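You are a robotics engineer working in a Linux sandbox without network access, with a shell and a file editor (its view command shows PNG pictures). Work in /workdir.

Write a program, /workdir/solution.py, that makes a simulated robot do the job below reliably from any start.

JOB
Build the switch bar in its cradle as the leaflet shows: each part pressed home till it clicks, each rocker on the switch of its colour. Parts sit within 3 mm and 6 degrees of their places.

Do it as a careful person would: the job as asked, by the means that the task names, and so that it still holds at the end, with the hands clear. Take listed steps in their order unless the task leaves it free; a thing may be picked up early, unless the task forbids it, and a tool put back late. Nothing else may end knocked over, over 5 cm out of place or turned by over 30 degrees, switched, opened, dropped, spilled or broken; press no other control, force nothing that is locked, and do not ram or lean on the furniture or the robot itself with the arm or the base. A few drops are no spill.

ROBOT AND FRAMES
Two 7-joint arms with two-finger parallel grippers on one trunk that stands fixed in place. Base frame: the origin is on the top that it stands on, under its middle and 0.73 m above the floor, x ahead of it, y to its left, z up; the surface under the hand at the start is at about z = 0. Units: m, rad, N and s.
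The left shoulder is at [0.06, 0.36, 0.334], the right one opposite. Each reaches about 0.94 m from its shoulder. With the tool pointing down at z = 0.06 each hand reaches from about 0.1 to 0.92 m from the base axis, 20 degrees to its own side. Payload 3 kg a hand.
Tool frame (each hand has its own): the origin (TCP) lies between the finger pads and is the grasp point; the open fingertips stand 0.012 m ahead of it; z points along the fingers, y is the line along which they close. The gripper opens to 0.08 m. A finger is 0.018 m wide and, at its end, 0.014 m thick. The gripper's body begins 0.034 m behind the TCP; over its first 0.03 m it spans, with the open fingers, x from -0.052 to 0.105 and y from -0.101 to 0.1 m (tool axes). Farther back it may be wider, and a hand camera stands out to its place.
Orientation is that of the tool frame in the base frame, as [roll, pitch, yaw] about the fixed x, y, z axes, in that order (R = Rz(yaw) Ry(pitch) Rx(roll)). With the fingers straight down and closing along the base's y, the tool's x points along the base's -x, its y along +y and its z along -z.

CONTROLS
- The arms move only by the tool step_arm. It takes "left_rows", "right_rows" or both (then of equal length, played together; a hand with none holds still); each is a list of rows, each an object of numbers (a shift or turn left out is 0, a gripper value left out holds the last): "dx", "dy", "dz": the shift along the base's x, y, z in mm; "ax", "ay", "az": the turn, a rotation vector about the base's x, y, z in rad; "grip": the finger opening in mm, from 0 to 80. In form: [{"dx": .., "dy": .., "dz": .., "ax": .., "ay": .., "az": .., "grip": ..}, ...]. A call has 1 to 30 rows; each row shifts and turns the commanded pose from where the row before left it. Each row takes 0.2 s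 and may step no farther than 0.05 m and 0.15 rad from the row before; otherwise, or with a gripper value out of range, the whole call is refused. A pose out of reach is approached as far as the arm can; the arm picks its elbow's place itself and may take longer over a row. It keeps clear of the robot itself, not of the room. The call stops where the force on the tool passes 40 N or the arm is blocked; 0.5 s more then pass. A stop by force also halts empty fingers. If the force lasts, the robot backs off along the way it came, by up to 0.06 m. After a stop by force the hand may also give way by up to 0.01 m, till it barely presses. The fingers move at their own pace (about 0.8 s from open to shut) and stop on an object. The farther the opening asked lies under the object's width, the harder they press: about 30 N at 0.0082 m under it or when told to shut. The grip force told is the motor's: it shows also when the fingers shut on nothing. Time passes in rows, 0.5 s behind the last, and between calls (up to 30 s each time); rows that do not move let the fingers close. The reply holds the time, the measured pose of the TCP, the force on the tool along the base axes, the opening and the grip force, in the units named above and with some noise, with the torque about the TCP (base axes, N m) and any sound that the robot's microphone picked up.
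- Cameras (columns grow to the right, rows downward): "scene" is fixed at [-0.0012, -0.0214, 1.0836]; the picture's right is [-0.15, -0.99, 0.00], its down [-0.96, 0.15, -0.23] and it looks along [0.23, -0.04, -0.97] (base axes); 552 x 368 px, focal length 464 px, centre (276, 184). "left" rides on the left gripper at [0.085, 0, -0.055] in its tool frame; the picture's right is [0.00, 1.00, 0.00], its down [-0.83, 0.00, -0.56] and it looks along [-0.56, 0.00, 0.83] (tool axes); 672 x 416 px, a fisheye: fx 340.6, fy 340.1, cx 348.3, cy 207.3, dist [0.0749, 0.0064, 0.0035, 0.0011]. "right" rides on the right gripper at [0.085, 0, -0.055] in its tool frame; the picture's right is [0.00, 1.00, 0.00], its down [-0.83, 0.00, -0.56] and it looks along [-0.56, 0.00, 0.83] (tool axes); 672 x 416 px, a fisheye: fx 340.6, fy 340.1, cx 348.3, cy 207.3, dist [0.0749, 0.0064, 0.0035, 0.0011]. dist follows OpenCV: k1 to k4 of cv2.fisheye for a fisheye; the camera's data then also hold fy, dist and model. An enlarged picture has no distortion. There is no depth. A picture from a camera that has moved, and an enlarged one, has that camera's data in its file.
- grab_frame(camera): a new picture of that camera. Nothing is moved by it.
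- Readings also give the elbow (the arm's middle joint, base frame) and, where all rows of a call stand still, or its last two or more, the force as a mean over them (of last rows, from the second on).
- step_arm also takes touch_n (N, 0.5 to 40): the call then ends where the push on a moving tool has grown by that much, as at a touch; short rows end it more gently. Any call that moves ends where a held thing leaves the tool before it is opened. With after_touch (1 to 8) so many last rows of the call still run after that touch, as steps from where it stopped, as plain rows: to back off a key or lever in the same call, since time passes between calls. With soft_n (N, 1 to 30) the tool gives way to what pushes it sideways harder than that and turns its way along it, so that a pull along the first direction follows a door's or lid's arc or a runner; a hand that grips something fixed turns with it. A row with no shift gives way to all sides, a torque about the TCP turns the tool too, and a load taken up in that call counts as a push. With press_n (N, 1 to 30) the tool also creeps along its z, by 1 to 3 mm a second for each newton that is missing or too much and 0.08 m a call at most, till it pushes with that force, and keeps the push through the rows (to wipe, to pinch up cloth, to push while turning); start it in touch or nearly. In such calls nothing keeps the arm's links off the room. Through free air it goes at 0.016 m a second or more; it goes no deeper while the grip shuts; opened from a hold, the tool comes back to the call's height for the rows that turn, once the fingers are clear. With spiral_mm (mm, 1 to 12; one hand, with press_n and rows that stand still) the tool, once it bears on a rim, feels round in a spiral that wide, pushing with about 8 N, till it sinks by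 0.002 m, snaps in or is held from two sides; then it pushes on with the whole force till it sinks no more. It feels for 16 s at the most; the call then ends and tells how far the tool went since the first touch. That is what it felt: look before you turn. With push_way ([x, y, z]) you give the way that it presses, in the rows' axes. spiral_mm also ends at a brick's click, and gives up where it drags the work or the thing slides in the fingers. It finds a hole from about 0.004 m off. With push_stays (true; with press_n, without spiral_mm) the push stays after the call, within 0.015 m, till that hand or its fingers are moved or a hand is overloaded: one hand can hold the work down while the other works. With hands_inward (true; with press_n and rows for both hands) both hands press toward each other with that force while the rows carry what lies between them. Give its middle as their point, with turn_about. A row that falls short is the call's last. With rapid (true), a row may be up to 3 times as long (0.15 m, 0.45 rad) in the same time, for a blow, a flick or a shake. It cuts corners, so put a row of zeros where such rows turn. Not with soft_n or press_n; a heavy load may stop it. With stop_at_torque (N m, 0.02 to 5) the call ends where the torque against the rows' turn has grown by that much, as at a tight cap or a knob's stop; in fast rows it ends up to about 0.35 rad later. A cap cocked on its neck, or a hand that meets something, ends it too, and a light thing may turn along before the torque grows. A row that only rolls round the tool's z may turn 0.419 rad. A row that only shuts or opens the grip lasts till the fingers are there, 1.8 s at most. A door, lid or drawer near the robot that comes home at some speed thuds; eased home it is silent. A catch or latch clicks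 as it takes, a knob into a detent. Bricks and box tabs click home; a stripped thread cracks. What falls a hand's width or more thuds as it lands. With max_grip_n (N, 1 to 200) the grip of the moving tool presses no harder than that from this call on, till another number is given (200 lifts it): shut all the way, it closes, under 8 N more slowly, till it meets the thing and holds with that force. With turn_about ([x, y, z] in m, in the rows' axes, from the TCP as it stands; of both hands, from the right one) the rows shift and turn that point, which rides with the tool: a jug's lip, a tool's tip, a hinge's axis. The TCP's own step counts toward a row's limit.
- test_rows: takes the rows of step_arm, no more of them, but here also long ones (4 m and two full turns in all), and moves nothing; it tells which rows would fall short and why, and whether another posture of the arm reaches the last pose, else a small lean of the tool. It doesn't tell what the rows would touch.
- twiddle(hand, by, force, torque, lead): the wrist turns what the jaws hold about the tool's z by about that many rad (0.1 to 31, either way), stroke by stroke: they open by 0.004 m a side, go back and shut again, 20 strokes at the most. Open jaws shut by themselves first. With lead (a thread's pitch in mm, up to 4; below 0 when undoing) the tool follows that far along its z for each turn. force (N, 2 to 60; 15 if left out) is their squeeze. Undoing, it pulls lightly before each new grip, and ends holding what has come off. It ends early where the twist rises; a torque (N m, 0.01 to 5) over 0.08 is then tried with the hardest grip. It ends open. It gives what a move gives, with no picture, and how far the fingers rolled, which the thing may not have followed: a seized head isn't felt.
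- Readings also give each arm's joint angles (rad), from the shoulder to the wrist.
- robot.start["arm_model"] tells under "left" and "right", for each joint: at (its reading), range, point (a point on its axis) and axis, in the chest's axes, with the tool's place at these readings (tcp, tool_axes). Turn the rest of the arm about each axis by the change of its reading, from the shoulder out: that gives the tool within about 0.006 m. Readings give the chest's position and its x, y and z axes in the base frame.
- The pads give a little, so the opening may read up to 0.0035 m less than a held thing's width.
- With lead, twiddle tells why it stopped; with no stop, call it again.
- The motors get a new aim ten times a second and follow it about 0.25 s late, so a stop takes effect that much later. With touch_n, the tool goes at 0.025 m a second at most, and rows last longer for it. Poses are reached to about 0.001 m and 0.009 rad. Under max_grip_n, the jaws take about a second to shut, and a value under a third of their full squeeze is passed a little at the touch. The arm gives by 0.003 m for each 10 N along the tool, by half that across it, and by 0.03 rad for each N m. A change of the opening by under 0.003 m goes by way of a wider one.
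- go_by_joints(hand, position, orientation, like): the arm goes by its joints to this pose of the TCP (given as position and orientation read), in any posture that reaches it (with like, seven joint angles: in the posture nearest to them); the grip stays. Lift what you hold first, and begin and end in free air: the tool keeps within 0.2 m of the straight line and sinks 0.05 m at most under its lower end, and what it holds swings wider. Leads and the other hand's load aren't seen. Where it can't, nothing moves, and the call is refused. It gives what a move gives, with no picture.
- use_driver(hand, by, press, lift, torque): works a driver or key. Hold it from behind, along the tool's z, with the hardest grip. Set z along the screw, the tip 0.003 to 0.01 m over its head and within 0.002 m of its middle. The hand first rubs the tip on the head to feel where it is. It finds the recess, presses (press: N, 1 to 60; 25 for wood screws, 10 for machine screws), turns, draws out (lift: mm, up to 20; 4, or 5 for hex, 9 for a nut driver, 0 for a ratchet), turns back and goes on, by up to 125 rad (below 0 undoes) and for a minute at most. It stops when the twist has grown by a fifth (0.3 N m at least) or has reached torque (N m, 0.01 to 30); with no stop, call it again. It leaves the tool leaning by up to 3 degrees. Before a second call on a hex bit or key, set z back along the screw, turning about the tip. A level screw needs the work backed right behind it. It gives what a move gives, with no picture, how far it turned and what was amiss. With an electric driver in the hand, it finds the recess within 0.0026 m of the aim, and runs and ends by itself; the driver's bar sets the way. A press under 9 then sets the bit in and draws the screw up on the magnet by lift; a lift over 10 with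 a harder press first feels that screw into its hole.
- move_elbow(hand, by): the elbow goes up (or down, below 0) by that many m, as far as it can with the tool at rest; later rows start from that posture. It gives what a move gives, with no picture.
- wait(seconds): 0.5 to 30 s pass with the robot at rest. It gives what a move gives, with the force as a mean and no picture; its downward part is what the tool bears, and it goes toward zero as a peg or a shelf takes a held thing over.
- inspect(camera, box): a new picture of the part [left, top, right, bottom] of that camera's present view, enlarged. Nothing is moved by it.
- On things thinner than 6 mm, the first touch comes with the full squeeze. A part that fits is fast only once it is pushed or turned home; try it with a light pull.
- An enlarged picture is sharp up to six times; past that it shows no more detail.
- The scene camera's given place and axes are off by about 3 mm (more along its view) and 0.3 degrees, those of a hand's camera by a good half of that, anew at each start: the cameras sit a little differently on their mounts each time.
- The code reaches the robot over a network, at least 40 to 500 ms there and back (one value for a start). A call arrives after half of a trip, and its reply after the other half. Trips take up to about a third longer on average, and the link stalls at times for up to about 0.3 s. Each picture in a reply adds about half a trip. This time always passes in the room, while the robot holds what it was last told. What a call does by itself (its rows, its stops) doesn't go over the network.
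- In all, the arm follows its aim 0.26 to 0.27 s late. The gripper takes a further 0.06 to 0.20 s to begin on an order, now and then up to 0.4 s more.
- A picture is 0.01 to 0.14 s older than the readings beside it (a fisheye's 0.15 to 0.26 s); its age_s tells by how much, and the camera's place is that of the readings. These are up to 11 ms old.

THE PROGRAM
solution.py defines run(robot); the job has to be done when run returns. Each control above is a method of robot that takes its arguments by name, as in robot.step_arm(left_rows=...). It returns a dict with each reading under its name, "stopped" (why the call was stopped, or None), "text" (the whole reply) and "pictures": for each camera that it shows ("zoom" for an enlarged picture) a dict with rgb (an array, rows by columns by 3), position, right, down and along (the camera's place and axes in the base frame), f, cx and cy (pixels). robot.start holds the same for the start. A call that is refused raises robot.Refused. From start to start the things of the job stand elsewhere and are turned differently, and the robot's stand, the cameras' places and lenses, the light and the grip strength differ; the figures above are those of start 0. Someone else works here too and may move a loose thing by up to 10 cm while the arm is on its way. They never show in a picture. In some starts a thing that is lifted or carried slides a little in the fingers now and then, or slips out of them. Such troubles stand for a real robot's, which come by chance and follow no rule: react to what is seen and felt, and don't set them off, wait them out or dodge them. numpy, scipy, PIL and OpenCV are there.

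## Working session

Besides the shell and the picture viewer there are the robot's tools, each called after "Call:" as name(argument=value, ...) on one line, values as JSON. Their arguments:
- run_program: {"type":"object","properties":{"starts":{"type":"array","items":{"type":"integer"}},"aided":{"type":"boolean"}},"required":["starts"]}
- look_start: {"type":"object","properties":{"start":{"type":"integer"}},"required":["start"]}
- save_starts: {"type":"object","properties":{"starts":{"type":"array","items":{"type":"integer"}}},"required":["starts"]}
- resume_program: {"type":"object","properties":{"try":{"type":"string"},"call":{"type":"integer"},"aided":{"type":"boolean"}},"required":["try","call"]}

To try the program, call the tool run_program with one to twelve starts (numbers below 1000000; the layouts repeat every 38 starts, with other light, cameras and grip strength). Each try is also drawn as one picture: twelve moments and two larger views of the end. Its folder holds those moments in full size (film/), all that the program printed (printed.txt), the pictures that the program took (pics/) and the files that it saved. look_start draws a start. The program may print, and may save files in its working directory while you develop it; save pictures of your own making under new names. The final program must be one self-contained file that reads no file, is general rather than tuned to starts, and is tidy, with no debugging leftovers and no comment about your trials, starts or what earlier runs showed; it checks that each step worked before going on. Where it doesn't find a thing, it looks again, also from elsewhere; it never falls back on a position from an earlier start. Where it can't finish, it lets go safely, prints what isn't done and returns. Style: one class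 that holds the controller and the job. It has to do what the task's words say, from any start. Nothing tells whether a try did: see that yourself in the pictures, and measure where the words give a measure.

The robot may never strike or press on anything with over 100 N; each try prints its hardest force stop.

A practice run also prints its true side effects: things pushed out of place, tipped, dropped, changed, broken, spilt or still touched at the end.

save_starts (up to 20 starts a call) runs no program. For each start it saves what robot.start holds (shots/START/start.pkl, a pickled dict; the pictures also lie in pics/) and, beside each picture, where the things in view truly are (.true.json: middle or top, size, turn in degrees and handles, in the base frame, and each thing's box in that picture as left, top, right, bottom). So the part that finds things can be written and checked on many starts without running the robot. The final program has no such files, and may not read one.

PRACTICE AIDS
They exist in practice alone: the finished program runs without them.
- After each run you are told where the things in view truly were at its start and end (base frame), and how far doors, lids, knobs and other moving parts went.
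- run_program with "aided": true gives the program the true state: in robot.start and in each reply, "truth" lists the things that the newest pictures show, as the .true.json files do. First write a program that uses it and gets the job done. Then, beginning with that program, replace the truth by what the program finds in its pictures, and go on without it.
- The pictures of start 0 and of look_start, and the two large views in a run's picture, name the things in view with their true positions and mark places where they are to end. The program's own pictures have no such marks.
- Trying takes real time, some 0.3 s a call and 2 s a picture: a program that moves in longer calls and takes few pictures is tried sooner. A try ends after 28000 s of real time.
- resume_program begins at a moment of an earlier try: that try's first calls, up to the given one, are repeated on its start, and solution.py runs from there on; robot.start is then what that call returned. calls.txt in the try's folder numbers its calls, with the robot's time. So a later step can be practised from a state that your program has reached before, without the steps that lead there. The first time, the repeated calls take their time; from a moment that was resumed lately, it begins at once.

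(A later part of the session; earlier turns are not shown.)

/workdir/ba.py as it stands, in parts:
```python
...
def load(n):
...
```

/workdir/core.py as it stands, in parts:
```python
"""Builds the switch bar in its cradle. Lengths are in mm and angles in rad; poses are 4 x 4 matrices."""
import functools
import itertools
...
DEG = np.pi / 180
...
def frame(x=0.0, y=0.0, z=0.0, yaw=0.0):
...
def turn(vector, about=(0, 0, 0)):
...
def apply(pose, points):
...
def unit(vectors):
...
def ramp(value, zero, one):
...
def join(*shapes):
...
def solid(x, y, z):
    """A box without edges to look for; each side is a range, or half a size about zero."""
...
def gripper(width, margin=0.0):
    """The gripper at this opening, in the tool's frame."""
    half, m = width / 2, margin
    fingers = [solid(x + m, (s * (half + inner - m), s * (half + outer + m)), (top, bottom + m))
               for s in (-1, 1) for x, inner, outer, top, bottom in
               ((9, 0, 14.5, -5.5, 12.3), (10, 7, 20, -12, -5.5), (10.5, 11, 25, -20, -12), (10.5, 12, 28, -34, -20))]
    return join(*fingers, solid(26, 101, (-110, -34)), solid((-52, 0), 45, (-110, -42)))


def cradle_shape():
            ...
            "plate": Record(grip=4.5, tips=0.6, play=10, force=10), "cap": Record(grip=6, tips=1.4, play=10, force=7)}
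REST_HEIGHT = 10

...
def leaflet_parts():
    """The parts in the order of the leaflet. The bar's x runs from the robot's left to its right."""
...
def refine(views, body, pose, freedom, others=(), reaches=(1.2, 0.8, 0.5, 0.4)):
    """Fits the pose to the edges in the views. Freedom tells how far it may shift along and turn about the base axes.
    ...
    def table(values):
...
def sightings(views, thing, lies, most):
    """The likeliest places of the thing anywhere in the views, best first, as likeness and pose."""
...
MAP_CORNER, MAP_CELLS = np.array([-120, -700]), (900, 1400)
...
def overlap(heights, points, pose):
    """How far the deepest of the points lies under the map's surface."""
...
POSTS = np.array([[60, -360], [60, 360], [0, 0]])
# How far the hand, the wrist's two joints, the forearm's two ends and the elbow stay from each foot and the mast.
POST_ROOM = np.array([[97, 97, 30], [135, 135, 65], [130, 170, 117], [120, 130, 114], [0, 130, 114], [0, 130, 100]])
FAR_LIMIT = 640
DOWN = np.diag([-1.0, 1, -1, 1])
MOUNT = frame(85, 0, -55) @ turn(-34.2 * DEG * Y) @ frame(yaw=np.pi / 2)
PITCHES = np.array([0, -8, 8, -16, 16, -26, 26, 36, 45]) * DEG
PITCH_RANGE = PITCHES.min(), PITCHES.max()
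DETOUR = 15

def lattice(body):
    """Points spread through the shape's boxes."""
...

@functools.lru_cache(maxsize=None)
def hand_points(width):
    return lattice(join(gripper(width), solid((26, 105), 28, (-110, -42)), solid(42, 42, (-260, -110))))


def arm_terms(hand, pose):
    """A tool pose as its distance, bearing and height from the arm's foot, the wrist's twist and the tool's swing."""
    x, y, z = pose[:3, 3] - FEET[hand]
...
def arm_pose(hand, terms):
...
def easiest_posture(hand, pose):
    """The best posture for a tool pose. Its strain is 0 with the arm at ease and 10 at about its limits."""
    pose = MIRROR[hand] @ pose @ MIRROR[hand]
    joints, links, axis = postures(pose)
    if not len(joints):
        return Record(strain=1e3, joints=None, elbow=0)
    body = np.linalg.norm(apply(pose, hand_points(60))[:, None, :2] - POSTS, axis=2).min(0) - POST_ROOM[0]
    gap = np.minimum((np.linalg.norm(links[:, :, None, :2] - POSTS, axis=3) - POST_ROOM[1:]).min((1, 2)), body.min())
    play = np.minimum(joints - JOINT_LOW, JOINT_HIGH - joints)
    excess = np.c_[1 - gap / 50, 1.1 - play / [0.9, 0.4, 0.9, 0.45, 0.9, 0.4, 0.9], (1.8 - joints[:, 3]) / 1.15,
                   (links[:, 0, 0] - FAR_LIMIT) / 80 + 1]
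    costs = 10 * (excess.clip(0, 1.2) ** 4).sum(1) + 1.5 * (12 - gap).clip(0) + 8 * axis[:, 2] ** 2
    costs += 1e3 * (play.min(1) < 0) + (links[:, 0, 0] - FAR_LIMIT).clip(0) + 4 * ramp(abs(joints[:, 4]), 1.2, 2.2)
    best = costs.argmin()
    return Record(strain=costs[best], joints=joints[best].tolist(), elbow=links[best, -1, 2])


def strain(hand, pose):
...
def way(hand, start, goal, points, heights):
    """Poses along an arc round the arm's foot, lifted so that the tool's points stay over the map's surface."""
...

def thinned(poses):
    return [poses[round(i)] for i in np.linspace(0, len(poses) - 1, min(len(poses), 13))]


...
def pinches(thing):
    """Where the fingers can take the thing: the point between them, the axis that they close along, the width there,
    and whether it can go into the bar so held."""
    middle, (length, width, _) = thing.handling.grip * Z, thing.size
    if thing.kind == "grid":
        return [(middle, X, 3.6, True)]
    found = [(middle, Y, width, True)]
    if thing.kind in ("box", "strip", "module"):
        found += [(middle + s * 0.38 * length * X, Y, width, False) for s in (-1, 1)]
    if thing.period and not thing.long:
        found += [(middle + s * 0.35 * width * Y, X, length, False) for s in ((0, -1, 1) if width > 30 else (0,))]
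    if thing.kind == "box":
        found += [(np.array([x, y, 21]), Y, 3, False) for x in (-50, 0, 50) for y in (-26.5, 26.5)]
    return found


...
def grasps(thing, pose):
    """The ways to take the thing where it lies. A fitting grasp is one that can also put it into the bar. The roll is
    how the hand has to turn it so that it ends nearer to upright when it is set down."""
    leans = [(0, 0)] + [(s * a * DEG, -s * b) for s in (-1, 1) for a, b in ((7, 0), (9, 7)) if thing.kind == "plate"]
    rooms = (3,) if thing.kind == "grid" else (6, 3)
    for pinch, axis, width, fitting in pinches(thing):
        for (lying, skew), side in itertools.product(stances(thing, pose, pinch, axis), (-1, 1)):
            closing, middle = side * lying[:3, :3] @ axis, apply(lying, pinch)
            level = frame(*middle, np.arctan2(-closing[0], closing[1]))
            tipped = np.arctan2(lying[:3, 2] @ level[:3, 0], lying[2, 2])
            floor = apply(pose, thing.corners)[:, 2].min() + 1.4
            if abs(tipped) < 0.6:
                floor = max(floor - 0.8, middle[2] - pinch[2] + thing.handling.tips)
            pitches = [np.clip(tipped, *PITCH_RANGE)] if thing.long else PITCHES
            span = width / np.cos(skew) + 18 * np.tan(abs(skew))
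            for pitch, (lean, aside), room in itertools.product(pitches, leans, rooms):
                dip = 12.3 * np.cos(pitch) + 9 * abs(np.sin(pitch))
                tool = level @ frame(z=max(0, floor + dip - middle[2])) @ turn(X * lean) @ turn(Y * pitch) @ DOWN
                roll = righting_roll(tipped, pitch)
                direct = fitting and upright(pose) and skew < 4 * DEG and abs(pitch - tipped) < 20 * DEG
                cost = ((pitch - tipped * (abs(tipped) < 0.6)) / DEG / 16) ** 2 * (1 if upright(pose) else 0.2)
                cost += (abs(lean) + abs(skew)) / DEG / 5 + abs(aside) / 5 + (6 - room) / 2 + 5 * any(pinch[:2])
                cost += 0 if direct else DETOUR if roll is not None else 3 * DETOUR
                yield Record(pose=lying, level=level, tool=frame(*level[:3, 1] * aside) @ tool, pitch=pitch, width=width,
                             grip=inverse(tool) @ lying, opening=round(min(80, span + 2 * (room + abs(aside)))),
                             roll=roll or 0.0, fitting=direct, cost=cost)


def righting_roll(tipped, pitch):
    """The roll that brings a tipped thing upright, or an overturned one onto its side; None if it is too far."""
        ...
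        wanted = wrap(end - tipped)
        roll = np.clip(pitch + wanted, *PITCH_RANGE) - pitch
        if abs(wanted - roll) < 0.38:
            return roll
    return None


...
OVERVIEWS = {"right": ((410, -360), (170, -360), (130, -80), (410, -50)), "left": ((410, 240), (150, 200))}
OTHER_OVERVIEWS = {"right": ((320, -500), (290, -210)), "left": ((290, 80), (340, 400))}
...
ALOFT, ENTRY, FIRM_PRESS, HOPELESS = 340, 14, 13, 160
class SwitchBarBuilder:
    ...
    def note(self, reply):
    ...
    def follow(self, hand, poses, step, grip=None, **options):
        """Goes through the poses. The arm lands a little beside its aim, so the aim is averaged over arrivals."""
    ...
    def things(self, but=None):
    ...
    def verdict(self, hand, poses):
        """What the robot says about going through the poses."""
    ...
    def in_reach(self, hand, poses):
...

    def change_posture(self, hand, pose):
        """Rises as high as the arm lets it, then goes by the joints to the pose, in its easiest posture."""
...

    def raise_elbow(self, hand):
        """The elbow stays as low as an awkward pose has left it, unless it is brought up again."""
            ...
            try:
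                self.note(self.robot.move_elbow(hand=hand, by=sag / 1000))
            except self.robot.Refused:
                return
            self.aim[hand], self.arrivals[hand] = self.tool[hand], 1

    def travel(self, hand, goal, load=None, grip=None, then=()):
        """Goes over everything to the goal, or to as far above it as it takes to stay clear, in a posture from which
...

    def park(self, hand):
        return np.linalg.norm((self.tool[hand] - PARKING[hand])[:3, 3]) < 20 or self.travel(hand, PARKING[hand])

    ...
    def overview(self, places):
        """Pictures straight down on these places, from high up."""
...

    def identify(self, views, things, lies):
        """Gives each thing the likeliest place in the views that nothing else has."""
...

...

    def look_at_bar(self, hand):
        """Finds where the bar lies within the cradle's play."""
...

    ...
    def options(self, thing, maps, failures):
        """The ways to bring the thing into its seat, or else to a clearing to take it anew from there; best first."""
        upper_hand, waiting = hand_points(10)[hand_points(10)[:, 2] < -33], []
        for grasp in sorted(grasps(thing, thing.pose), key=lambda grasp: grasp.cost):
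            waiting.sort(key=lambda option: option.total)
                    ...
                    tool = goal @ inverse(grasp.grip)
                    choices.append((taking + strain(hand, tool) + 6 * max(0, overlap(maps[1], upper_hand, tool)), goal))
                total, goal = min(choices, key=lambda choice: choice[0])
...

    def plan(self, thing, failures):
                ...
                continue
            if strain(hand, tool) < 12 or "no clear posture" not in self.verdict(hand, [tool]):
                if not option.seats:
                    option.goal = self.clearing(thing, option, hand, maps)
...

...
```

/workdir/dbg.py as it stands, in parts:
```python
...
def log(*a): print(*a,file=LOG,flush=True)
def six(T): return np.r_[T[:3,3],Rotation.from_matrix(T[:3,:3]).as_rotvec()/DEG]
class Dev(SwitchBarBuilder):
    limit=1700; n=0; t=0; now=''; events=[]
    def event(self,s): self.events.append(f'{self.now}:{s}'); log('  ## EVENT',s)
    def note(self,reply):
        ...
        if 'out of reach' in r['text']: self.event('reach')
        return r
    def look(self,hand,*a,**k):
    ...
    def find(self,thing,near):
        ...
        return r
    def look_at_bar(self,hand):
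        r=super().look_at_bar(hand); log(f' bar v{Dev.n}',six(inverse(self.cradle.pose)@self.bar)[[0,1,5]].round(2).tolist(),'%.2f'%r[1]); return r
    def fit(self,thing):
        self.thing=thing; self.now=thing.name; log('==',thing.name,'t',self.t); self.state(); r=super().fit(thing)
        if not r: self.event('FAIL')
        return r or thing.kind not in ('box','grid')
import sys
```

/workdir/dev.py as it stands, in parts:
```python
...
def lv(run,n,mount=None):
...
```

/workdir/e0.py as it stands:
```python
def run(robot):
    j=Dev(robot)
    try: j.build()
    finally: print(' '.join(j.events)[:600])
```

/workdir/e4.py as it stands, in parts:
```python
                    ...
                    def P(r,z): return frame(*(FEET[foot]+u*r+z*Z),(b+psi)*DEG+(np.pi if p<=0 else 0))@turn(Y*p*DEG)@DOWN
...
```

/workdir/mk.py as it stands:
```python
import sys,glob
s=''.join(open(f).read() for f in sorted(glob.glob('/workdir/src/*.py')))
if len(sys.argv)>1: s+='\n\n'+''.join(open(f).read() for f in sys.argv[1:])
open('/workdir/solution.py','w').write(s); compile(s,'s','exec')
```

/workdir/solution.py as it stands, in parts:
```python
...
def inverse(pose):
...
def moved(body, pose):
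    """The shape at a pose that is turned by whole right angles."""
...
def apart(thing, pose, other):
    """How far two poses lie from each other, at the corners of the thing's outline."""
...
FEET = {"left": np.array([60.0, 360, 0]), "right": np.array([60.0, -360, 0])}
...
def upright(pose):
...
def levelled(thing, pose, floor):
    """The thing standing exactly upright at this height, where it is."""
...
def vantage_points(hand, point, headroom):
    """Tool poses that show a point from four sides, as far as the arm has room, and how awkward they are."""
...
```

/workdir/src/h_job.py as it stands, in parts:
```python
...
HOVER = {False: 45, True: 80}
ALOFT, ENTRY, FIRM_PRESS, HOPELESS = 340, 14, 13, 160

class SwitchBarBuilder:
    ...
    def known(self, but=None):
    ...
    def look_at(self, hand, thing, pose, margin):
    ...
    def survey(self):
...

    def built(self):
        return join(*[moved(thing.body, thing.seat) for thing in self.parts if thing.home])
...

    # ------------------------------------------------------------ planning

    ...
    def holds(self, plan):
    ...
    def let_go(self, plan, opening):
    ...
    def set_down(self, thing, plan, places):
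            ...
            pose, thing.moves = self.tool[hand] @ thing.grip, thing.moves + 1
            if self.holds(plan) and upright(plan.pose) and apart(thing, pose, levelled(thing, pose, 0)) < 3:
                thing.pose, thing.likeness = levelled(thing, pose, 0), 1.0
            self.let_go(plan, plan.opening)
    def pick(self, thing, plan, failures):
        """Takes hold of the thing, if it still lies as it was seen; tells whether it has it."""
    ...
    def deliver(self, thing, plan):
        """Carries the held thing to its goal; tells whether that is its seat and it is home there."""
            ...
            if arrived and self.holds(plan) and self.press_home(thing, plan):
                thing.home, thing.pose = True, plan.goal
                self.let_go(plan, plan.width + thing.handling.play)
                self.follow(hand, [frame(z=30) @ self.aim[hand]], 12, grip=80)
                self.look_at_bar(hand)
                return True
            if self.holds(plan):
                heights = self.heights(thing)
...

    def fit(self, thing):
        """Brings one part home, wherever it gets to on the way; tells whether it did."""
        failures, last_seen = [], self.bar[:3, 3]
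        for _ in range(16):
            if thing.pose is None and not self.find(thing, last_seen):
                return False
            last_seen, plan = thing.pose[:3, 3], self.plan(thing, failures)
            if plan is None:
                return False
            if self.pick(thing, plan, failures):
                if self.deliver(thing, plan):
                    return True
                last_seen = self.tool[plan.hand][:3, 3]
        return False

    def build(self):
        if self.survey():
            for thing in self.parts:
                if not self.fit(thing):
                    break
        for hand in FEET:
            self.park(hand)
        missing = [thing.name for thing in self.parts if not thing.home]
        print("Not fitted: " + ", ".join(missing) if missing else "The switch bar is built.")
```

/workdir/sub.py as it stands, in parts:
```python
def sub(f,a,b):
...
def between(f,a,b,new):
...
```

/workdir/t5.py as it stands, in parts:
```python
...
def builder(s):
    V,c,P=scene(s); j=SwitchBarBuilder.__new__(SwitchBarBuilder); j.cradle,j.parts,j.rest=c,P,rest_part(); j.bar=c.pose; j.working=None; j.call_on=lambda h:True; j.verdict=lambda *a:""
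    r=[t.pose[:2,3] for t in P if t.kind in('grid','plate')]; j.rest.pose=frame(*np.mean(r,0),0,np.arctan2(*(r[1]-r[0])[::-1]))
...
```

Call:
run_program(starts=[36], aided=true)

```text
start 36: the program ran to its end; ended at 768 s after 891 calls; force stops 0; side effects: none; picture: runs/033_start36/film.png
truly, at the start (base frame, m): grey back box middle [0.35, 0.13, 0.013], turned 92.0 degrees; red terminal strip middle [0.229, -0.107, 0.008], turned -79.0 degrees; blue terminal strip middle [0.349, -0.017, 0.008], turned 25.0 degrees; black grid middle [0.44, 0.2, 0.015], turned -90.0 degrees; black pilot module middle [0.072, 0.24, 0.014], turned -50.0 degrees; red switch module middle [0.229, 0.312, 0.013], turned -15.0 degrees; blue switch module middle [0.206, 0.244, 0.013], turned -8.0 degrees; grey dimmer module middle [0.153, 0.288, 0.014], turned -84.0 degrees; white outlet module middle [0.542, 0.246, 0.011], turned 12.0 degrees; white outlet module middle [0.123, 0.131, 0.011], turned -169.0 degrees; white face plate middle [0.44, -0.02, 0.015], turned -90.0 degrees; orange lens middle [0.154, 0.028, 0.007], turned -159.0 degrees; red rocker middle [0.276, -0.185, 0.006], turned 142.0 degrees; blue rocker middle [0.073, 0.035, 0.006], turned -65.0 degrees; cream dimmer knob middle [0.367, -0.238, 0.008], turned -166.0 degrees; switch bar leaflet middle [0.594, -0.018, 0.133], turned -91.0 degrees
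truly, at the end (base frame, m): grey back box middle [0.35, 0.13, 0.013], turned 92.0 degrees; red terminal strip middle [0.229, -0.107, 0.008], turned -79.0 degrees; blue terminal strip middle [0.349, -0.017, 0.008], turned 25.0 degrees; black grid middle [0.44, 0.2, 0.015], turned -90.0 degrees; black pilot module middle [0.072, 0.24, 0.014], turned -50.0 degrees; red switch module middle [0.229, 0.312, 0.013], turned -15.0 degrees; blue switch module middle [0.206, 0.244, 0.013], turned -8.0 degrees; grey dimmer module middle [0.153, 0.288, 0.014], turned -84.0 degrees; white outlet module middle [0.542, 0.246, 0.011], turned 12.0 degrees; white outlet module middle [0.123, 0.131, 0.011], turned -169.0 degrees; white face plate middle [0.44, -0.02, 0.015], turned -90.0 degrees; orange lens middle [0.154, 0.028, 0.007], turned -159.0 degrees; red rocker middle [0.276, -0.185, 0.006], turned 142.0 degrees; blue rocker middle [0.073, 0.035, 0.006], turned -65.0 degrees; cream dimmer knob middle [0.367, -0.238, 0.008], turned -166.0 degrees; nightlight middle [0.217, -0.53, 0.01], turned -93.0 degrees
 -38 -15 180b 145b 145b 145b 145j 150j 180b
r l -38   0 190b 160b 160b 155b 160b 170b 190b
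r l -38  36 170b 150b 155j 155b 155b 155j 165b
r l -38  45 160b 135b 140b 135b 140b 135b 155b
r l -38  55 185b 130b 120b 120b 120b 130b 145b
r l 0 -35 165j 135b  --   --   --   --   -- 
r l 0 -26 170b 135b  --   --   --   --   -- 
r l 0 -15 180b 145j  --   --   --   --   -- 
r l 0   0 190b 160b  --   --   --   --   -- 
r l 0  36 170b 145b 155j  --   --   --   -- 
r l 0  45 160b 135b 135b  --   --   --   -- 
r l 0  55 150b 130b 120b  --   --   --   -- 
l r -4 -35  --   --   --   --   --   --   -- 
l r -4 -26  --   --   --   --   --   --  170b
l r -4 -15  --   --   --   --   --   --  180b
l r -4   0  --   --   --   --   --   --  190b
l r -4  36  --   --   --   --  150b 140b 165b
l r -4  45  --   --   --   --  135b 130b 160b
l r -4  55  --   --   --   --   --  130b 155b
l r 25 -35 160b 130b 125b 120b 125b 135j 165b
l r 25 -26 170b 135j 135j 130j 135j 135b 175b
l r 25 -15 180b 145b 155j 150j 145j 145b 180b
l r 25   0 190b 170b 160b 155b 160b 160b 195b
l r 25  36 160b 145b 155b 150b 155b 145j 165b
l r 25  45 155b 135b 140b 135b 140b 135b 160b
l r 25  55  --  130b 120b 120b 120b 130b 150b
l l -84 -35  --   --   --  130j 125b 135b 165b
l l -84 -26  --   --   --  165j 155j 150j 175b
l l -84 -15 185j  --   --   --  190j 180j 185j
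l l -84   0  --   --   --   --   --   --   -- 
l l -84  36  --   --  155b 150b 155b 145b 165b
l l -84  45  --   --   --  135b  --   --  160b
l l -84  55  --   --   --   --   --   --  155b
l l -38 -35 165b 135b 145j 130j 125b 130b 165b
l l -38 -26 170b 145j 180j 165j 155j 145j 170b
l l -38 -15 185j 180j  --   --  190j 180j 185j
l l -38   0  --   --   --   --   --   --   -- 
l l -38  36 165b 150b 155b 155b 155b 145b 165b
l l -38  45 160b 135b 140b 135b 140b 135b 155b
l l -38  55 150b 130b 120b 120b 120b 130b 145b
r r -4 -35 155b 125b 120j 130j 145j 145b 165b
r r -4 -26 165j 150j 155j 165j 180j 175b 170b
r r -4 -15 185j 180j 190j  --   --   --   -- 
r r -4   0  --   --   --   --   --   --   -- 
r r -4  36 155b 145b 150b 150b 150b 145b 165b
r r -4  45 150b 135b 135b 135b 135b 135b 160b
r r -4  55 145b 125b 120b 115b 120b 130b 150b
r r -38 -35 150b 120j 120j 130j 140j 145b 160b
r r -38 -26 165j 150j 155j 165j 180j 175b 170b
r r -38 -15 185j 180j 190j  --   --   --  185j
r r -38   0  --   --   --   --   --   --   -- 
r r -38  36 150b 140b 145j 145b 145b 140b 165b
r r -38  45 140b 130b 130b 130b 130b 130b 155b
r r -38  55 140b 120b 115b 110b 115b 125b 145b
```

```bash
cd /workdir; head -10 runs/033_start36/printed.txt; python - <<'E'
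import pickle
o=pickle.load(open('/workdir/runs/033_start36/o.pkl','rb'))
for h,f,b,p,psi,r in o:
    if (h,f,b,p,psi) in (('right','left',-84,-26,0),('left','right',-4,-26,0),('right','right',-4,45,0)): print(h,f,b,p,psi,r[:900],'\n')
E
```

```text
r l -84 -35  --   --   --  140j 125j 140j 165b
r l -84 -26  --   --   --   --  135b 135b 175b
r l -84 -15 175b  --  145b 140b 145b 145b 180b
r l -84   0 190b 165b 155j 155j 155j 170b 195b
r l -84  36  --   --   --   --   --   --   -- 
r l -84  45  --   --   --   --   --   --   -- 
r l -84  55  --   --   --   --   --   --   -- 
r l -38 -35 165b 135b 130b 120j 125b 130b 165b
r l -38 -26 175b 135b 135b 135j 135j 135b 170b
r l -38 -15 180b 145b 145b 145b 145j 150j 180b
right left -84 -26 0 right hand would fall short: row 1, 18, 19, 20, 21, 22, 23, 24, 25, 26, 27 (row 1: the arm would meet the robot's body; short by 0.026 m and 0.035 rad; no clear posture reaches the last pose from here) 

left right -4 -26 0 left hand would fall short: row 1, 2, 3, 4, 5, 6, 7, 8, 9, 10, 11, 12, 13, 14, 15, 16, 17, 18, 19, 20, 21, 22, 23, 24, 25, 26, 27 (row 1: the arm would meet the robot's body; short by 0.456 m and 1.082 rad; no clear posture reaches the last pose from here) 

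right right -4 45 0 right hand would fall short: row 17, 18, 19, 20, 21, 22, 23, 24, 25, 26, 27 (row 17: the arm would meet the robot's body; short by 0.005 m and 0.0 rad; no clear posture reaches the last pose from here) 
```

```bash
cd /workdir; ls runs/032_start14 | grep -v "^v\|state" ; awk '$0 ~ /7[2-6][0-9]\.[0-9]/' runs/032_start14/calls.txt | grep -v test_rows | cut -c1-260 | head -24; awk '/== blue strip/,/== grid/' runs/032_start18/log.txt | grep -v "^   test\|^   q\|EVENT" | cut -c1-150 | tail -22
```

```text
calls.txt
film
film.png
log.txt
pics
printed.txt
solution.py
338 720.1 s step_arm
339 720.5 s inspect
340 722.8 s step_arm
341 724.7 s step_arm
344 733.0 s step_arm
345 733.4 s inspect
346 735.7 s step_arm
347 739.6 s step_arm
348 741.3 s step_arm
349 743.0 s step_arm
350 745.5 s step_arm
353 757.7 s step_arm
354 760.4 s step_arm
360 768.8 s go_by_joints
 plan t=426.7 right seats=False cost 28 strain 5 pitch -8 roll 0 w64 open 76 at [ 228.  -488.7    0. ] tests 0 cpu 7
 hover v30 True [ 0.3  0.4  0.   0.   0.  -0. ]
 take True w 63.1 [ 0.6 -0.6  0.6 -0.1 -0.1  0.1]
 plan t=474.8 right seats=True cost 30 strain 9 pitch 16 roll 0 w9 open 21 at [ 228.4 -488.3    0. ] tests 0 cpu 5
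 hover v31 True [-0.9 -0.2  0.   0.   0.   0.3]
 take True w 8.1 [-0.   0.1  0.3  0.1 -0.1  0. ]
 grip v32 [ 0.2 -0.  -0.3 -0.1  0.1 -0. ] bias [ 1.   0.  -0.8  0.3  0.5  0. ] agree 0.91
 plan t=529.7 right seats=True cost 4 strain 0 pitch 0 roll 0 w9 open 21 at [170.5 -30.2   0. ] tests 144 cpu 3
 plan t=529.7 right seats=True cost 13 strain 1 pitch 0 roll 0 w9 open 21 at [170.5 -30.2   0. ] tests 153 cpu 3
   ! 652.7 ['right hand out of reach, approached as far as the arm can: row 1']
   elbow 587 -> 587 (634) 1s [1.454, 0.435, -0.276, 2.314, -2.855, -0.419, -2.203]
 hover v33 True [-0.  -0.1  0.   0.   0.   0.1]
 take True w 8.1 [0.7 0.3 0.5 0.3 0.1 0. ]
 grip v34 [-0.6 -0.  -0.5 -0.3 -0.1 -0. ] bias [ 1.1  0.  -0.9 -0.   0.2 -0. ] agree 0.89
 slid v35 [-0.2 -0.   0.2  0.2 -0.1 -0. ] w 8.1
    {'touch_n': 5} 4 True [ 0.1 -0.2 15.5  0.2  0.1  0.1] F [-0.6, -0.6, -0.6] 
   ! 676.1 ['heard: snap']
    {'touch_n': 10} 20 False [-0.2 -0.  -0.1  0.1 -0.   0.1] F [-0.6, -0.8, 1.6] click
    {'press_n': 13} 4 True [-0.2  0.1 -0.2  0.1 -0.   0.1] F [-0.7, -0.1, 9.7] click
 home True
 bar v36 [0.14, -0.3, 0.04] 0.84
== grid t 684.2
```

```bash
cd /workdir; export OMP_NUM_THREADS=1 OPENBLAS_NUM_THREADS=1; cat > ed7.py <<'E'
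from sub import *
sub('b','solid((-52, 0), 45, (-110, -42))','solid((-52, 0), 45, (-110, -38))')
sub('g','[[97, 97, 30],','[[99, 99, 30],')
sub('g','''PITCHES = np.array([0, -8, 8, -16, 16, -26, 26, 36, 45]) * DEG
PITCH_RANGE = PITCHES.min(), PITCHES.max()
''','''PITCHES = np.array([0, -8, 8, -16, 16, -26, 26, -31, -36, 36, 45, 50, 55, 60]) * DEG
PITCH_RANGE = -26 * DEG, 45 * DEG
''')
sub('g','4 * ramp(abs(joints[:, 4]), 1.2, 2.2)','16 * ramp(abs(joints[:, 4]), 1.5, 2.4)')
sub('g','''def thinned(poses):
    return [poses[round(i)] for i in np.linspace(0, len(poses) - 1, min(len(poses), 13))]
''','''def backed_off(pose):
    """The pose moved away from the nearest of the arms' feet and the mast, to where the hand has room to turn."""
    away = min(pose[:2, 3] - POSTS, key=np.linalg.norm)
    return frame(*unit(unit(away) + (0.7, 0)) * max(0, 270 - np.linalg.norm(away))) @ pose


def thinned(poses):
    return [poses[round(i)] for i in np.linspace(0, len(poses) - 1, min(len(poses), 20))]
''')
between('g','''    if thing.kind in ("box", "strip", "module"):
        found +=''','''    if thing.kind == "box":''','''    if thing.period and thing.kind != "plate":
        found += [(middle + s * 0.38 * length * X, Y, width, False) for s in (-1, 1)]
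    if thing.period and not thing.long:
        found += [(middle + s * 0.35 * width * Y, X, length, False) for s in ((0, -1, 1) if width > 20 else (0,))]
''')
sub('g','''                tool = level @ frame(z=max(0, floor + dip - middle[2])) @ turn(X * lean) @ turn(Y * pitch) @ DOWN
''','''                tool = level @ frame(z=max(0, floor + dip - middle[2])) @ turn(X * lean) @ turn(Y * pitch) @ DOWN
                lift = max(0, 2 - apply(tool, HAND_BODY)[:, 2].min())
                if lift > 1 + thing.handling.grip - thing.handling.tips:
                    continue
                tool = frame(z=lift) @ tool
''')
sub('g',"+ (6 - room) / 2 + 5 * any(pinch[:2])","+ (6 - room + lift) / 2 + 5 * any(pinch[:2])")
sub('g','''@functools.lru_cache(maxsize=None)
def hand_points(width):
    return lattice(join(gripper(width), solid((26, 105), 28, (-110, -42)), solid(42, 42, (-260, -110))))
''','''@functools.lru_cache(maxsize=None)
def hand_points(width):
    return lattice(join(gripper(width), solid((26, 105), 28, (-110, -42)), solid(42, 42, (-260, -110))))


HAND_BODY = hand_points(0)[hand_points(0)[:, 2] < -33]
''')
sub('h','''        upper_hand, waiting = hand_points(10)[hand_points(10)[:, 2] < -33], []
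''','''        waiting = []
''')
sub('h','overlap(maps[1], upper_hand, tool)','overlap(maps[1], HAND_BODY, tool)')
sub('g','''        roll = np.clip(pitch + wanted, *PITCH_RANGE) - pitch
''','''        roll = np.clip(pitch + wanted, min(pitch, PITCH_RANGE[0]), max(pitch, PITCH_RANGE[1])) - pitch
''')
between('h','    def change_posture(self','    def raise_elbow','''    def change_posture(self, hand, poses):
        """Rises as high as the arm lets it, then goes by the joints to the first of the poses that it can."""
        for height in (ALOFT, 250, 170, 110):
            top = frame(z=height - self.aim[hand][2, 3]) @ self.aim[hand]
            if height > self.aim[hand][2, 3] + 10 and self.in_reach(hand, [top]):
                self.follow(hand, [top], 35)
        for pose in poses if self.tool[hand][2, 3] > 100 else ():
            with contextlib.suppress(self.robot.Refused):
                reply = self.note(self.robot.go_by_joints(
                    hand=hand, position=(pose[:3, 3] / 1000).tolist(), like=easiest_posture(hand, pose).joints,
                    orientation=Rotation.from_matrix(pose[:3, :3]).as_euler("xyz").tolist()))
                self.aim[hand], self.arrivals[hand] = self.tool[hand], 1
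                return not reply["stopped"]
        return False

''')
sub('h','''            try:
                self.note(self.robot.move_elbow(hand=hand, by=sag / 1000))
            except self.robot.Refused:
                return
            self.aim[hand], self.arrivals[hand] = self.tool[hand], 1
''','''            with contextlib.suppress(self.robot.Refused):
                self.note(self.robot.move_elbow(hand=hand, by=sag / 1000))
                self.aim[hand], self.arrivals[hand] = self.tool[hand], 1
''')
sub('a','import functools','import contextlib\nimport functools')
between('h','    def travel(self','    def park(','''    def route(self, hand, goal, points, headroom, then):
        """Poses to the goal that are in reach: on the direct way, or else wide round the arms' feet and the mast."""
        start = self.aim[hand]
        for stops in ([start, goal], [start, backed_off(start), backed_off(goal), goal]):
            legs = [way(hand, a, b, points, headroom) for a, b in zip(stops, stops[1:])]
            poses = [pose for leg in legs for pose in leg[:-1:2]] + legs[-1][-1:]
            if self.in_reach(hand, [*thinned(poses), *then]):
                return poses
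        return None

    def travel(self, hand, goal, load=None, grip=None, then=()):
        """Goes over everything to the goal, or to as far above it as it takes to stay clear, in a posture from which
        the poses that come then are in reach."""
        points, headroom = hand_points(round(grip or self.width[hand])), self.headroom(load)
        if load:
            points = np.vstack([points, apply(load.grip, lattice(load.body))])
        ends = arm_terms(hand, goal), arm_terms(hand, self.aim[hand]), np.zeros(6)
        aloft = [arm_pose(hand, [400, np.clip(a[1], -0.8, 0.8), ALOFT, np.clip(b[3], -2, 2), 0, 0])
                 for b in ends for a in ends]
        fresh_starts = [[], aloft, [frame(z=max(0, 120 - goal[2, 3])) @ goal]]
        wound_up = abs(self.joints[hand][2]) > 1.7 or abs(self.joints[hand][4]) > 1.9
        if wound_up and not load and np.linalg.norm((goal - self.aim[hand])[:3, 3]) > 60:
            fresh_starts[:2] = aloft, []
        for starts in fresh_starts:
            if starts and not self.change_posture(hand, starts):
                continue
            poses = self.route(hand, goal, points, headroom, then)
            if poses:
                arrived = self.follow(hand, poses, 35 if load else 48, grip)
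                if arrived and not load:
                    self.raise_elbow(hand)
                return arrived
        return False

''')
sub('h','''            if strain(hand, tool) < 12 or "no clear posture" not in self.verdict(hand, [tool]):
''','''            if (strain(hand, tool) < 12 or "no clear posture" not in self.verdict(hand, [tool])
                    or self.route(hand, tool, hand_points(option.opening), maps[2], [tool])):
''')
E
python ed7.py; sed -i 's/j.verdict=lambda \*a:""/j.verdict=lambda *a:""/' t5.py; python t5.py 74 71 57 47 & python t5.py 56 52 42 54; wait; cat t15.py
```

```text
18 25s red strip 171,-307 81Rl s53 g26 p-8 | blue strip 228,-489 14Dr s9 g0 p0 | red rocker 391,-268 17Rl s0 g15 p0
36 42s pilot 71,239 73Rr s43 g29 p-26 | dimmer 153,287 58Rr s28 g29 p-26 | second outlet 541,245 17Rl s0 g15 p-8 | blue rocker 73,35 21Rr s2 g18 p-26
14 16s face plate 490,-219 28Dl s0 g3 p0 | blue rocker 190,-368 42Rl s19 g21 p-26
33 12s back box 101,-180 24Rl s3 g20 p0 | blue strip 350,8 21Rr s0 g19 p16
4 22s red strip 126,-218 25Rl s2 g21 p-16
19 21s blue switch 583,156 26Rl s0 g23 p0 | knob 50,-227 35Rl s16 g18 p-26
16 16s pilot 113,205 20Rr s2 g16 p-16
9 14s blue strip 173,-198 17Rl s0 g15 p0 | blue rocker 192,-51 17Rl s0 g15 p0
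from t5 import *
def detail(hand,pose):
    q=easiest_posture(hand,pose); pose=MIRROR[hand]@pose@MIRROR[hand]; J,L,A=postures(pose)
    if q.joints is None: return 'none'
    i=np.abs(J-q.joints).sum(1).argmin(); body=np.linalg.norm(apply(pose,hand_points(60))[:,None,:2]-POSTS,axis=2).min(0)-POST_ROOM[0]
    g=np.vstack([body,np.linalg.norm(L[i][:,None,:2]-POSTS,axis=2)-POST_ROOM[1:]]); k=np.unravel_index(g.argmin(),g.shape)
    return f'{q.strain:.0f} q{np.array(q.joints).round(1)} gap {g.min():.0f}@{k[0]},{k[1]} body {body.min():.0f} swiv {A[i,2]:.2f}'
for a in sys.argv[1:]:
    s,n=a.split(':'); j=builder(int(s)+38); t=j.parts[int(n)]; H=j.heights(t); maps=[grown(H,m) for m in (1,3,8)]; c={'left':0,'right':0}; print(s,t.name,t.pose[:2,3])
    for o in j.options(t,maps,[]):
        c[o.hand]+=1
        if c[o.hand]<=2: print('  ',o.hand,'%.0f'%o.total,'g%.0f'%o.cost,'p%.0f'%(o.pitch/DEG),o.tool[:2,3].round(),detail(o.hand,o.tool))
        if min(c.values())>=2: breakTraceback (most recent call last):
  File "/workdir/ed7.py", line 2, in <module>
    sub('b','solid((-52, 0), 45, (-110, -42))','solid((-52, 0), 45, (-110, -38))')
    ~~~^^^^^^^^^^^^^^^^^^^^^^^^^^^^^^^^^^^^^^^^^^^^^^^^^^^^^^^^^^^^^^^^^^^^^^^^^^^
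  File "/workdir/sub.py", line 3, in sub
    s=open(f).read(); assert s.count(a)==1,(f,a,s.count(a)); open(f,'w').write(s.replace(a,b))
                             ^^^^^^^^^^^^^
AssertionError: ('src/b_shapes.py', 'solid((-52, 0), 45, (-110, -42))', 0)
```

```bash
cd /workdir; export OMP_NUM_THREADS=1 OPENBLAS_NUM_THREADS=1; sed -i "s/^sub('b','solid/sub('c','solid/" ed7.py; python ed7.py && (python t15.py 36:4 36:7 14:13 > v/o1 & python t15.py 18:1 18:2 19:14 33:0 > v/o2; wait; cat v/o1 v/o2)
```

```text
36 pilot [ 71.34 238.87]
   left 51 g42 p60 [ 77. 233.] 4 q[ 1.4  0.4 -0.   2.8  0.   1.  -0. ] gap 13@0,0 body 13 swiv -0.00
   left 52 g43 p60 [ 77. 233.] 4 q[ 1.4  0.4 -0.   2.8  0.   1.  -0. ] gap 13@0,0 body 13 swiv -0.00
   right 70 g39 p60 [ 77. 233.] 29 q[1.2 0.7 0.2 2.1 2.4 0.7 0.1] gap 8@0,1 body 8 swiv 0.15
   right 71 g40 p60 [ 77. 233.] 29 q[1.2 0.7 0.2 2.1 2.4 0.7 0.1] gap 8@0,1 body 8 swiv 0.15
36 dimmer [152.94 286.62]
   right 56 g30 p-31 [165. 288.] 25 q[ 1.3  0.8  0.   1.7  0.8  0.7 -2.1] gap 1@0,1 body 1 swiv 0.03
   right 57 g31 p-31 [165. 288.] 25 q[ 1.3  0.8  0.   1.7  0.8  0.7 -2.1] gap 1@0,1 body 1 swiv 0.03
   left 73 g30 p-31 [165. 288.] 41 q[-1.3  0.9  1.1  3.  -1.3  1.1 -2.2] gap 1@0,0 body 1 swiv 0.69
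   left 74 g31 p-31 [165. 288.] 41 q[-1.3  0.9  1.1  3.  -1.3  1.1 -2.2] gap 1@0,0 body 1 swiv 0.69
14 blue rocker [ 190.1  -367.51]
   left 35 g29 p-31 [ 197. -365.] 5 q[ 1.3  1.2 -0.   1.1  0.6  1.2 -2.1] gap 13@0,1 body 13 swiv -0.03
   left 36 g30 p-31 [ 197. -365.] 5 q[ 1.3  1.2 -0.   1.1  0.6  1.2 -2.1] gap 13@0,1 body 13 swiv -0.03
   right 46 g29 p-31 [ 197. -365.] 16 q[-1.7  0.7  1.1  3.  -1.3  1.  -2.4] gap 13@0,0 body 13 swiv 0.60
   right 47 g30 p-31 [ 197. -365.] 16 q[-1.7  0.7  1.1  3.  -1.3  1.  -2.4] gap 13@0,0 body 13 swiv 0.60
18 red strip [ 170.88 -307.14]
   left 70 g27 p-16 [ 175. -283.] 42 q[ 1.4  0.8 -0.   1.9  0.6  0.4 -1.4] gap -6@0,1 body -6 swiv -0.02
   left 71 g35 p55 [ 171. -307.] 34 q[ 1.3  1.  -0.1  1.5  1.2  1.1  0.7] gap -3@0,1 body -3 swiv -0.06
   right 73 g35 p55 [ 171. -307.] 36 q[ 1.1  0.4 -0.5  2.8  0.4  0.9 -0.3] gap -3@0,0 body -3 swiv -0.20
   right 75 g36 p55 [ 171. -307.] 36 q[ 1.1  0.4 -0.5  2.8  0.4  0.9 -0.3] gap -3@0,0 body -3 swiv -0.20
18 blue strip [ 228.32 -488.89]
   right 20 g1 p-16 [ 228. -489.] 13 q[-1.3  0.4 -0.   2.9 -1.6 -0.2 -0.7] gap 11@0,0 body 11 swiv -0.01
   right 20 g1 p16 [ 228. -489.] 14 q[-1.7  0.4  1.   3.   1.5 -0.1 -0.1] gap 11@0,0 body 11 swiv 0.37
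   left 38 g24 p-31 [ 241. -468.] 12 q[ 1.3  1.4  0.1  0.8  0.5  0.7 -1.2] gap 10@0,1 body 10 swiv 0.10
   left 39 g25 p-31 [ 241. -468.] 12 q[ 1.3  1.4  0.1  0.8  0.5  0.7 -1.2] gap 10@0,1 body 10 swiv 0.10
19 knob [  49.69 -227.18]
   left 44 g1 p-16 [  50. -227.] 42 q[ 1.4  0.7  0.1  2.1 -0.7  0.1  0.6] gap -6@0,1 body -6 swiv 0.08
   right 45 g21 p-31 [  50. -227.] 23 q[-0.1  0.8  1.1  3.  -1.3  1.  -2.3] gap 9@0,0 body 9 swiv 0.65
   left 46 g21 p-31 [  50. -227.] 24 q[ 0.7  0.9  0.7  2.1 -2.1  0.4  1.6] gap 9@0,1 body 9 swiv 0.54
   right 47 g22 p-31 [  50. -227.] 23 q[-0.1  0.8  1.1  3.  -1.3  1.  -2.3] gap 9@0,0 body 9 swiv 0.65
33 back box [ 101.08 -179.73]
   left 24 g20 p0 [  62. -139.] 3 q[ 0.8  0.7  0.7  2.3 -1.   0.5 -1.2] gap 18@2,2 body 18 swiv 0.39
   left 26 g22 p0 [  62. -139.] 3 q[ 0.8  0.7  0.7  2.3 -1.   0.5 -1.2] gap 18@2,2 body 18 swiv 0.39
   right 35 g20 p0 [  62. -139.] 14 q[ 0.9  0.3  0.3  2.9 -2.   0.1  0.3] gap 18@0,0 body 18 swiv 0.08
   right 35 g20 p0 [  62. -139.] 14 q[ 0.9  0.3  0.3  2.9 -2.   0.1 -2.8] gap 18@0,0 body 18 swiv 0.08
```

```bash
cd /workdir; export OMP_NUM_THREADS=1 OPENBLAS_NUM_THREADS=1; ls runs | grep -E "^0(2[3-9]|3)" | sed 's/_start/:/' | tr '\n' ' '; cat > t22.py <<'E'
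from dev import *
import collections
A=collections.defaultdict(list)
for r in sorted(glob.glob('runs/032_*')):
    for f in sorted(glob.glob(r+'/v*.pkl')):
        d=pickle.load(open(f,'rb'))
        if d['by']!='look_at_bar': continue
        v=lv(r,int(f[-7:-4])); P=leaflet_parts()
        for p,(n,pose,g,home,_) in zip(P,v.parts): p.pose,p.home=pose,home
        t=[p for p in P if p.name==v.now][0]; O=[(p.body,p.pose) for p in P if p.home and p is not t]+[(cradle_shape(),v.cradle)]
        q,a=refine([v],t.body,t.pose,[.6,.6,0,0,0,.006 if t.period else 0],O)
        # same test at the next part's still empty seat
        n=P[(P.index(t)+1)%15]; b=refine([v],n.body,v.bar@n.seat,[.6,.6,0,0,0,.006 if n.period else 0],O+[(t.body,t.pose)])[1] if not n.home else -1
        A[t.name].append(a); A[n.name+' (empty)'].append(b)
for k,a in A.items(): print(k,np.sort(a))
E
python t22.py
```

```text
023:0 024:0 025:1 025:2 025:3 025:4 026:1 026:10 026:13 026:14 026:15 026:17 026:20 026:5 026:6 026:7 026:8 026:9 027:9 028:13 028:36 028:9 029:11 029:12 029:13 029:16 029:19 029:35 029:36 029:9 030:0 031:12 031:13 031:18 031:19 031:33 031:35 031:36 031:9 032:14 032:16 032:17 032:18 032:19 032:33 032:36 032:4 032:5 032:9 033:36 back box [0.51 0.55 0.77 0.77 0.82 0.83 0.87 0.87 0.89 0.93]
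red strip (empty) [0.27 0.28 0.29 0.29 0.33 0.35 0.35 0.36 0.38 0.42]
red strip [0.66 0.78 0.86 0.86 0.87 0.88 0.9  0.9  0.9  0.93]
blue strip (empty) [0.18 0.21 0.24 0.26 0.28 0.28 0.34 0.34 0.35 0.37]
blue strip [0.88 0.89 0.89 0.89 0.91 0.91 0.92 0.92 0.93 0.94]
grid (empty) [0.2  0.21 0.21 0.21 0.23 0.24 0.25 0.25 0.29 0.3 ]
grid [0.62 0.68 0.7  0.74 0.76 0.77 0.77 0.77 0.79 0.81]
pilot (empty) [0.28 0.34 0.35 0.35 0.36 0.36 0.38 0.39 0.39 0.44]
pilot [0.75 0.83 0.88 0.88 0.89 0.9  0.91 0.91 0.92]
red switch (empty) [0.14 0.24 0.3  0.31 0.36 0.36 0.37 0.39 0.43]
red switch [0.84 0.87 0.87 0.88 0.89 0.89 0.91 0.91 0.91 0.92]
blue switch (empty) [0.17 0.17 0.18 0.21 0.36 0.38 0.4  0.41 0.45 0.48]
blue switch [0.81 0.85 0.86 0.86 0.88 0.89 0.91 0.91 0.91 0.92]
dimmer (empty) [0.2  0.25 0.28 0.29 0.29 0.29 0.31 0.32 0.33 0.35]
dimmer [0.79 0.83 0.86 0.87 0.88 0.89 0.89 0.92 0.93]
first outlet (empty) [0.1  0.17 0.18 0.2  0.21 0.3  0.31 0.32 0.35]
first outlet [0.67 0.82 0.85 0.85 0.86 0.86 0.88 0.9  0.9  0.92]
second outlet (empty) [0.06 0.07 0.09 0.11 0.13 0.14 0.19 0.25 0.25 0.28]
second outlet [0.81 0.81 0.86 0.86 0.88 0.89 0.91 0.91 0.92 0.92]
face plate (empty) [0.36 0.37 0.37 0.4  0.4  0.41 0.41 0.43 0.43 0.43]
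face plate [0.61 0.66 0.67 0.67 0.69 0.7  0.72 0.73 0.76 0.83]
lens (empty) [0.04 0.06 0.06 0.15 0.16 0.17 0.19 0.19 0.25 0.32]
lens [0.75 0.83 0.83 0.84 0.87 0.88 0.91 0.92 0.95]
red rocker (empty) [0.11 0.18 0.19 0.22 0.23 0.24 0.25 0.33 0.37]
red rocker [0.82 0.85 0.85 0.86 0.88 0.89 0.9  0.9  0.9  0.92]
blue rocker (empty) [0.12 0.12 0.15 0.16 0.17 0.19 0.19 0.19 0.4  0.41]
knob [0.81 0.81 0.85 0.86 0.87 0.87 0.88 0.94 0.95]
back box (empty) [-1 -1 -1 -1 -1 -1 -1 -1 -1]
blue rocker [0.6  0.66 0.72 0.75 0.79 0.87 0.88 0.88 0.89]
knob (empty) [0.08 0.11 0.14 0.17 0.21 0.25 0.29 0.34 0.34]
```

```bash
cd /workdir; export OMP_NUM_THREADS=1 OPENBLAS_NUM_THREADS=1; cat > ed8.py <<'E'
from sub import *
between('h','    def built(self):','    # ------------------------------------------------------------ planning','''    def seen_in_seat(self, hand, thing):
        """Tells whether the thing shows in its seat; if so, finds where the bar lies within the cradle's play."""
        view = self.look_at(hand, self.parts[0], self.bar @ frame(z=25), 5)
        built = [other for other in self.parts if other.home or other is thing]
        body = join(*[moved(other.body, other.seat) for other in built])
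        bar, _ = refine([view], body, self.bar, PLAY, [(self.cradle.body, self.cradle.pose)])
        _, agreement = refine([view], thing.body, bar @ thing.seat, PLAY, self.known(thing))
        self.agreement = agreement
        if agreement > 0.42:
            self.bar = bar
            for other in built:
                other.pose = bar @ other.seat
        return agreement > 0.42

''')
sub('h','''ALOFT, ENTRY''','''PLAY = [0.6, 0.6, 0, 0, 0, 0.006]
ALOFT, ENTRY''')
sub('h','''            if self.holds(plan) and upright(plan.pose) and apart(thing, pose, levelled(thing, pose, 0)) < 3:
''','''            standing = upright(plan.pose) and apart(thing, pose, levelled(thing, pose, 0)) < 3
            if standing and self.holds(plan) and not plan.seats:
''')
sub('h','''                thing.home, thing.pose = True, plan.goal
                self.let_go(plan, plan.width + thing.handling.play)
                self.follow(hand, [frame(z=30) @ self.aim[hand]], 12, grip=80)
                self.look_at_bar(hand)
                return True
''','''                thing.pose = plan.goal
                self.let_go(plan, plan.width + thing.handling.play)
                self.follow(hand, [frame(z=30) @ self.aim[hand]], 12, grip=80)
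                return self.seen_in_seat(hand, thing) or self.look_again(hand, thing)
''')
sub('h','''    # ------------------------------------------------------------ planning''','''    def look_again(self, hand, thing):
        """Checks the seat from other sides; forgets where the thing is if it doesn't show there."""
        for tool in vantage_points(hand, apply(thing.pose, thing.middle), self.headroom())[1]:
            if self.travel(hand, tool) and self.seen_in_seat(hand, thing):
                return True
        thing.pose = None
        return False

    # ------------------------------------------------------------ planning''')
between('h','    def fit(self, thing):',None,'''    def fit(self, thing):
        """Brings one part home, wherever it gets to on the way; tells whether it did."""
        failures, last_seen = [], self.bar[:3, 3]
        for _ in range(20):
            if thing.moves > 6 or thing.pose is None and not self.find(thing, last_seen):
                break
            last_seen, plan = thing.pose[:3, 3], self.plan(thing, failures)
            if plan is None:
                break
            if self.pick(thing, plan, failures):
                thing.home, last_seen = self.deliver(thing, plan), self.tool[plan.hand][:3, 3]
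                if thing.home:
                    break
        return thing.home

    def build(self):
        try:
            if self.survey():
                all(self.fit(thing) for thing in self.parts)
            else:
                print("The cradle wasn't found.")
        except self.robot.Refused as refusal:
            print("The robot refused a call:", refusal)
        for hand in FEET:
            self.park(hand)
        missing = [thing.name for thing in self.parts if not thing.home]
        print("Not fitted: " + ", ".join(missing) if missing else "The switch bar is built.")
''')
between('dbg.py','    def look_at_bar(','    def fit(','''    def seen_in_seat(self,hand,thing):
        r=super().seen_in_seat(hand,thing); log(f' bar v{Dev.n}',six(inverse(self.cradle.pose)@self.bar)[[0,1,5]].round(2).tolist(),'%.2f'%self.agreement)
        if self.agreement<.55: self.event('seat%.2f'%self.agreement)
        return r
''')
sub('dbg.py',"        return r or thing.kind not in ('box','grid')","        return r")
sub('dbg.py',"limit=1700","limit=2500")
E
python ed8.py; python mk.py dbg.py e0.py; python -c "import ast;ast.parse(open('solution.py').read())"; sed -n '/def survey/,/def close_view/p' src/h_job.py
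```

```text
    def survey(self):
        views = self.overview(OVERVIEWS)
        found = sightings(views, self.cradle, [frame()], 4)
        if not found or found[0][0] < 0.4:
            return False
        self.cradle.pose = min(twins(self.cradle, found[0][1]), key=lambda pose: pose[1, 0])
        self.clutter = clutter_map(views, self.known())
        if not all(self.calibrate(hand) or self.calibrate(hand) for hand in ("left", "right")):
            return False
        self.bar, self.clutter = self.cradle.pose, np.zeros(MAP_CELLS, np.float32)
        views = [from_camera(view, view.tool @ self.mount[view.hand]) for view in views]
        self.identify(views, self.parts, lambda thing: [frame(z=REST_HEIGHT if thing.kind in ("grid", "plate") else 0)])
        rested = [thing.pose[:2, 3] for thing in self.parts if thing.kind in ("grid", "plate") and thing.pose is not None]
        if len(rested) == 2:
            self.rest.pose = frame(*np.mean(rested, 0), 0, np.arctan2(*(rested[1] - rested[0])[::-1]))
        self.clutter = clutter_map(views, self.known())
        return True

    def close_view(self, view, thing):
```

```bash
cd /workdir; python - <<'E'
from sub import *
sub('h','''        views = self.overview(OVERVIEWS)
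        found = sightings(views, self.cradle, [frame()], 4)
        if not found or found[0][0] < 0.4:
            return False
''','''        """Finds the cradle, the cameras' places on the hands, the parts and whatever else is on the table."""
        views = []
        for places in (OVERVIEWS, OTHER_OVERVIEWS):
            views += self.overview(places)
            found = sightings(views, self.cradle, [frame()], 4)
            if found and found[0][0] > 0.4:
                break
        else:
            return False
''')
sub('h','''        self.identify(views, self.parts, lambda thing: [frame(z=REST_HEIGHT if thing.kind in ("grid", "plate") else 0)])
        rested = [thing.pose[:2, 3] for thing in self.parts if thing.kind in ("grid", "plate") and thing.pose is not None]
        if len(rested) == 2:
            self.rest.pose = frame(*np.mean(rested, 0), 0, np.arctan2(*(rested[1] - rested[0])[::-1]))
''','''        self.identify(views)
        frames = [thing.pose[:2, 3] for thing in self.things() if thing.kind in ON_REST]
        if len(frames) == 2:
            self.rest.pose = frame(*np.mean(frames, 0), 0, np.arctan2(*(frames[1] - frames[0])[::-1]))
''')
between('h','    def identify(self','    def survey(','''    def identify(self, views):
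        """Gives each part the likeliest place in the views that nothing else has."""
        matches = []
        for thing in self.parts:
            lie, most = frame(z=REST_HEIGHT if thing.kind in ON_REST else 0), 14 if thing.kind == "module" else 6
            matches += [(*match, thing) for match in sightings(views, thing, [lie], most)]
        for score, pose, thing in sorted(matches, key=lambda match: -match[0]):
            gaps = [np.linalg.norm(apply(other.pose, other.middle) - apply(pose, thing.middle))
                    for other in self.things()]
            if thing.pose is None and score > 0.35 and min(gaps) > 12:
                thing.pose = pose

''')
sub('h','''        self.bar, self.clutter = self.cradle.pose, np.zeros(MAP_CELLS, np.float32)
''','''        self.bar = self.cradle.pose
''')
sub('c','REST_HEIGHT = 10','REST_HEIGHT, ON_REST = 10, ("grid", "plate")')
E
python mk.py dbg.py e0.py
```

```text
(no output)
```

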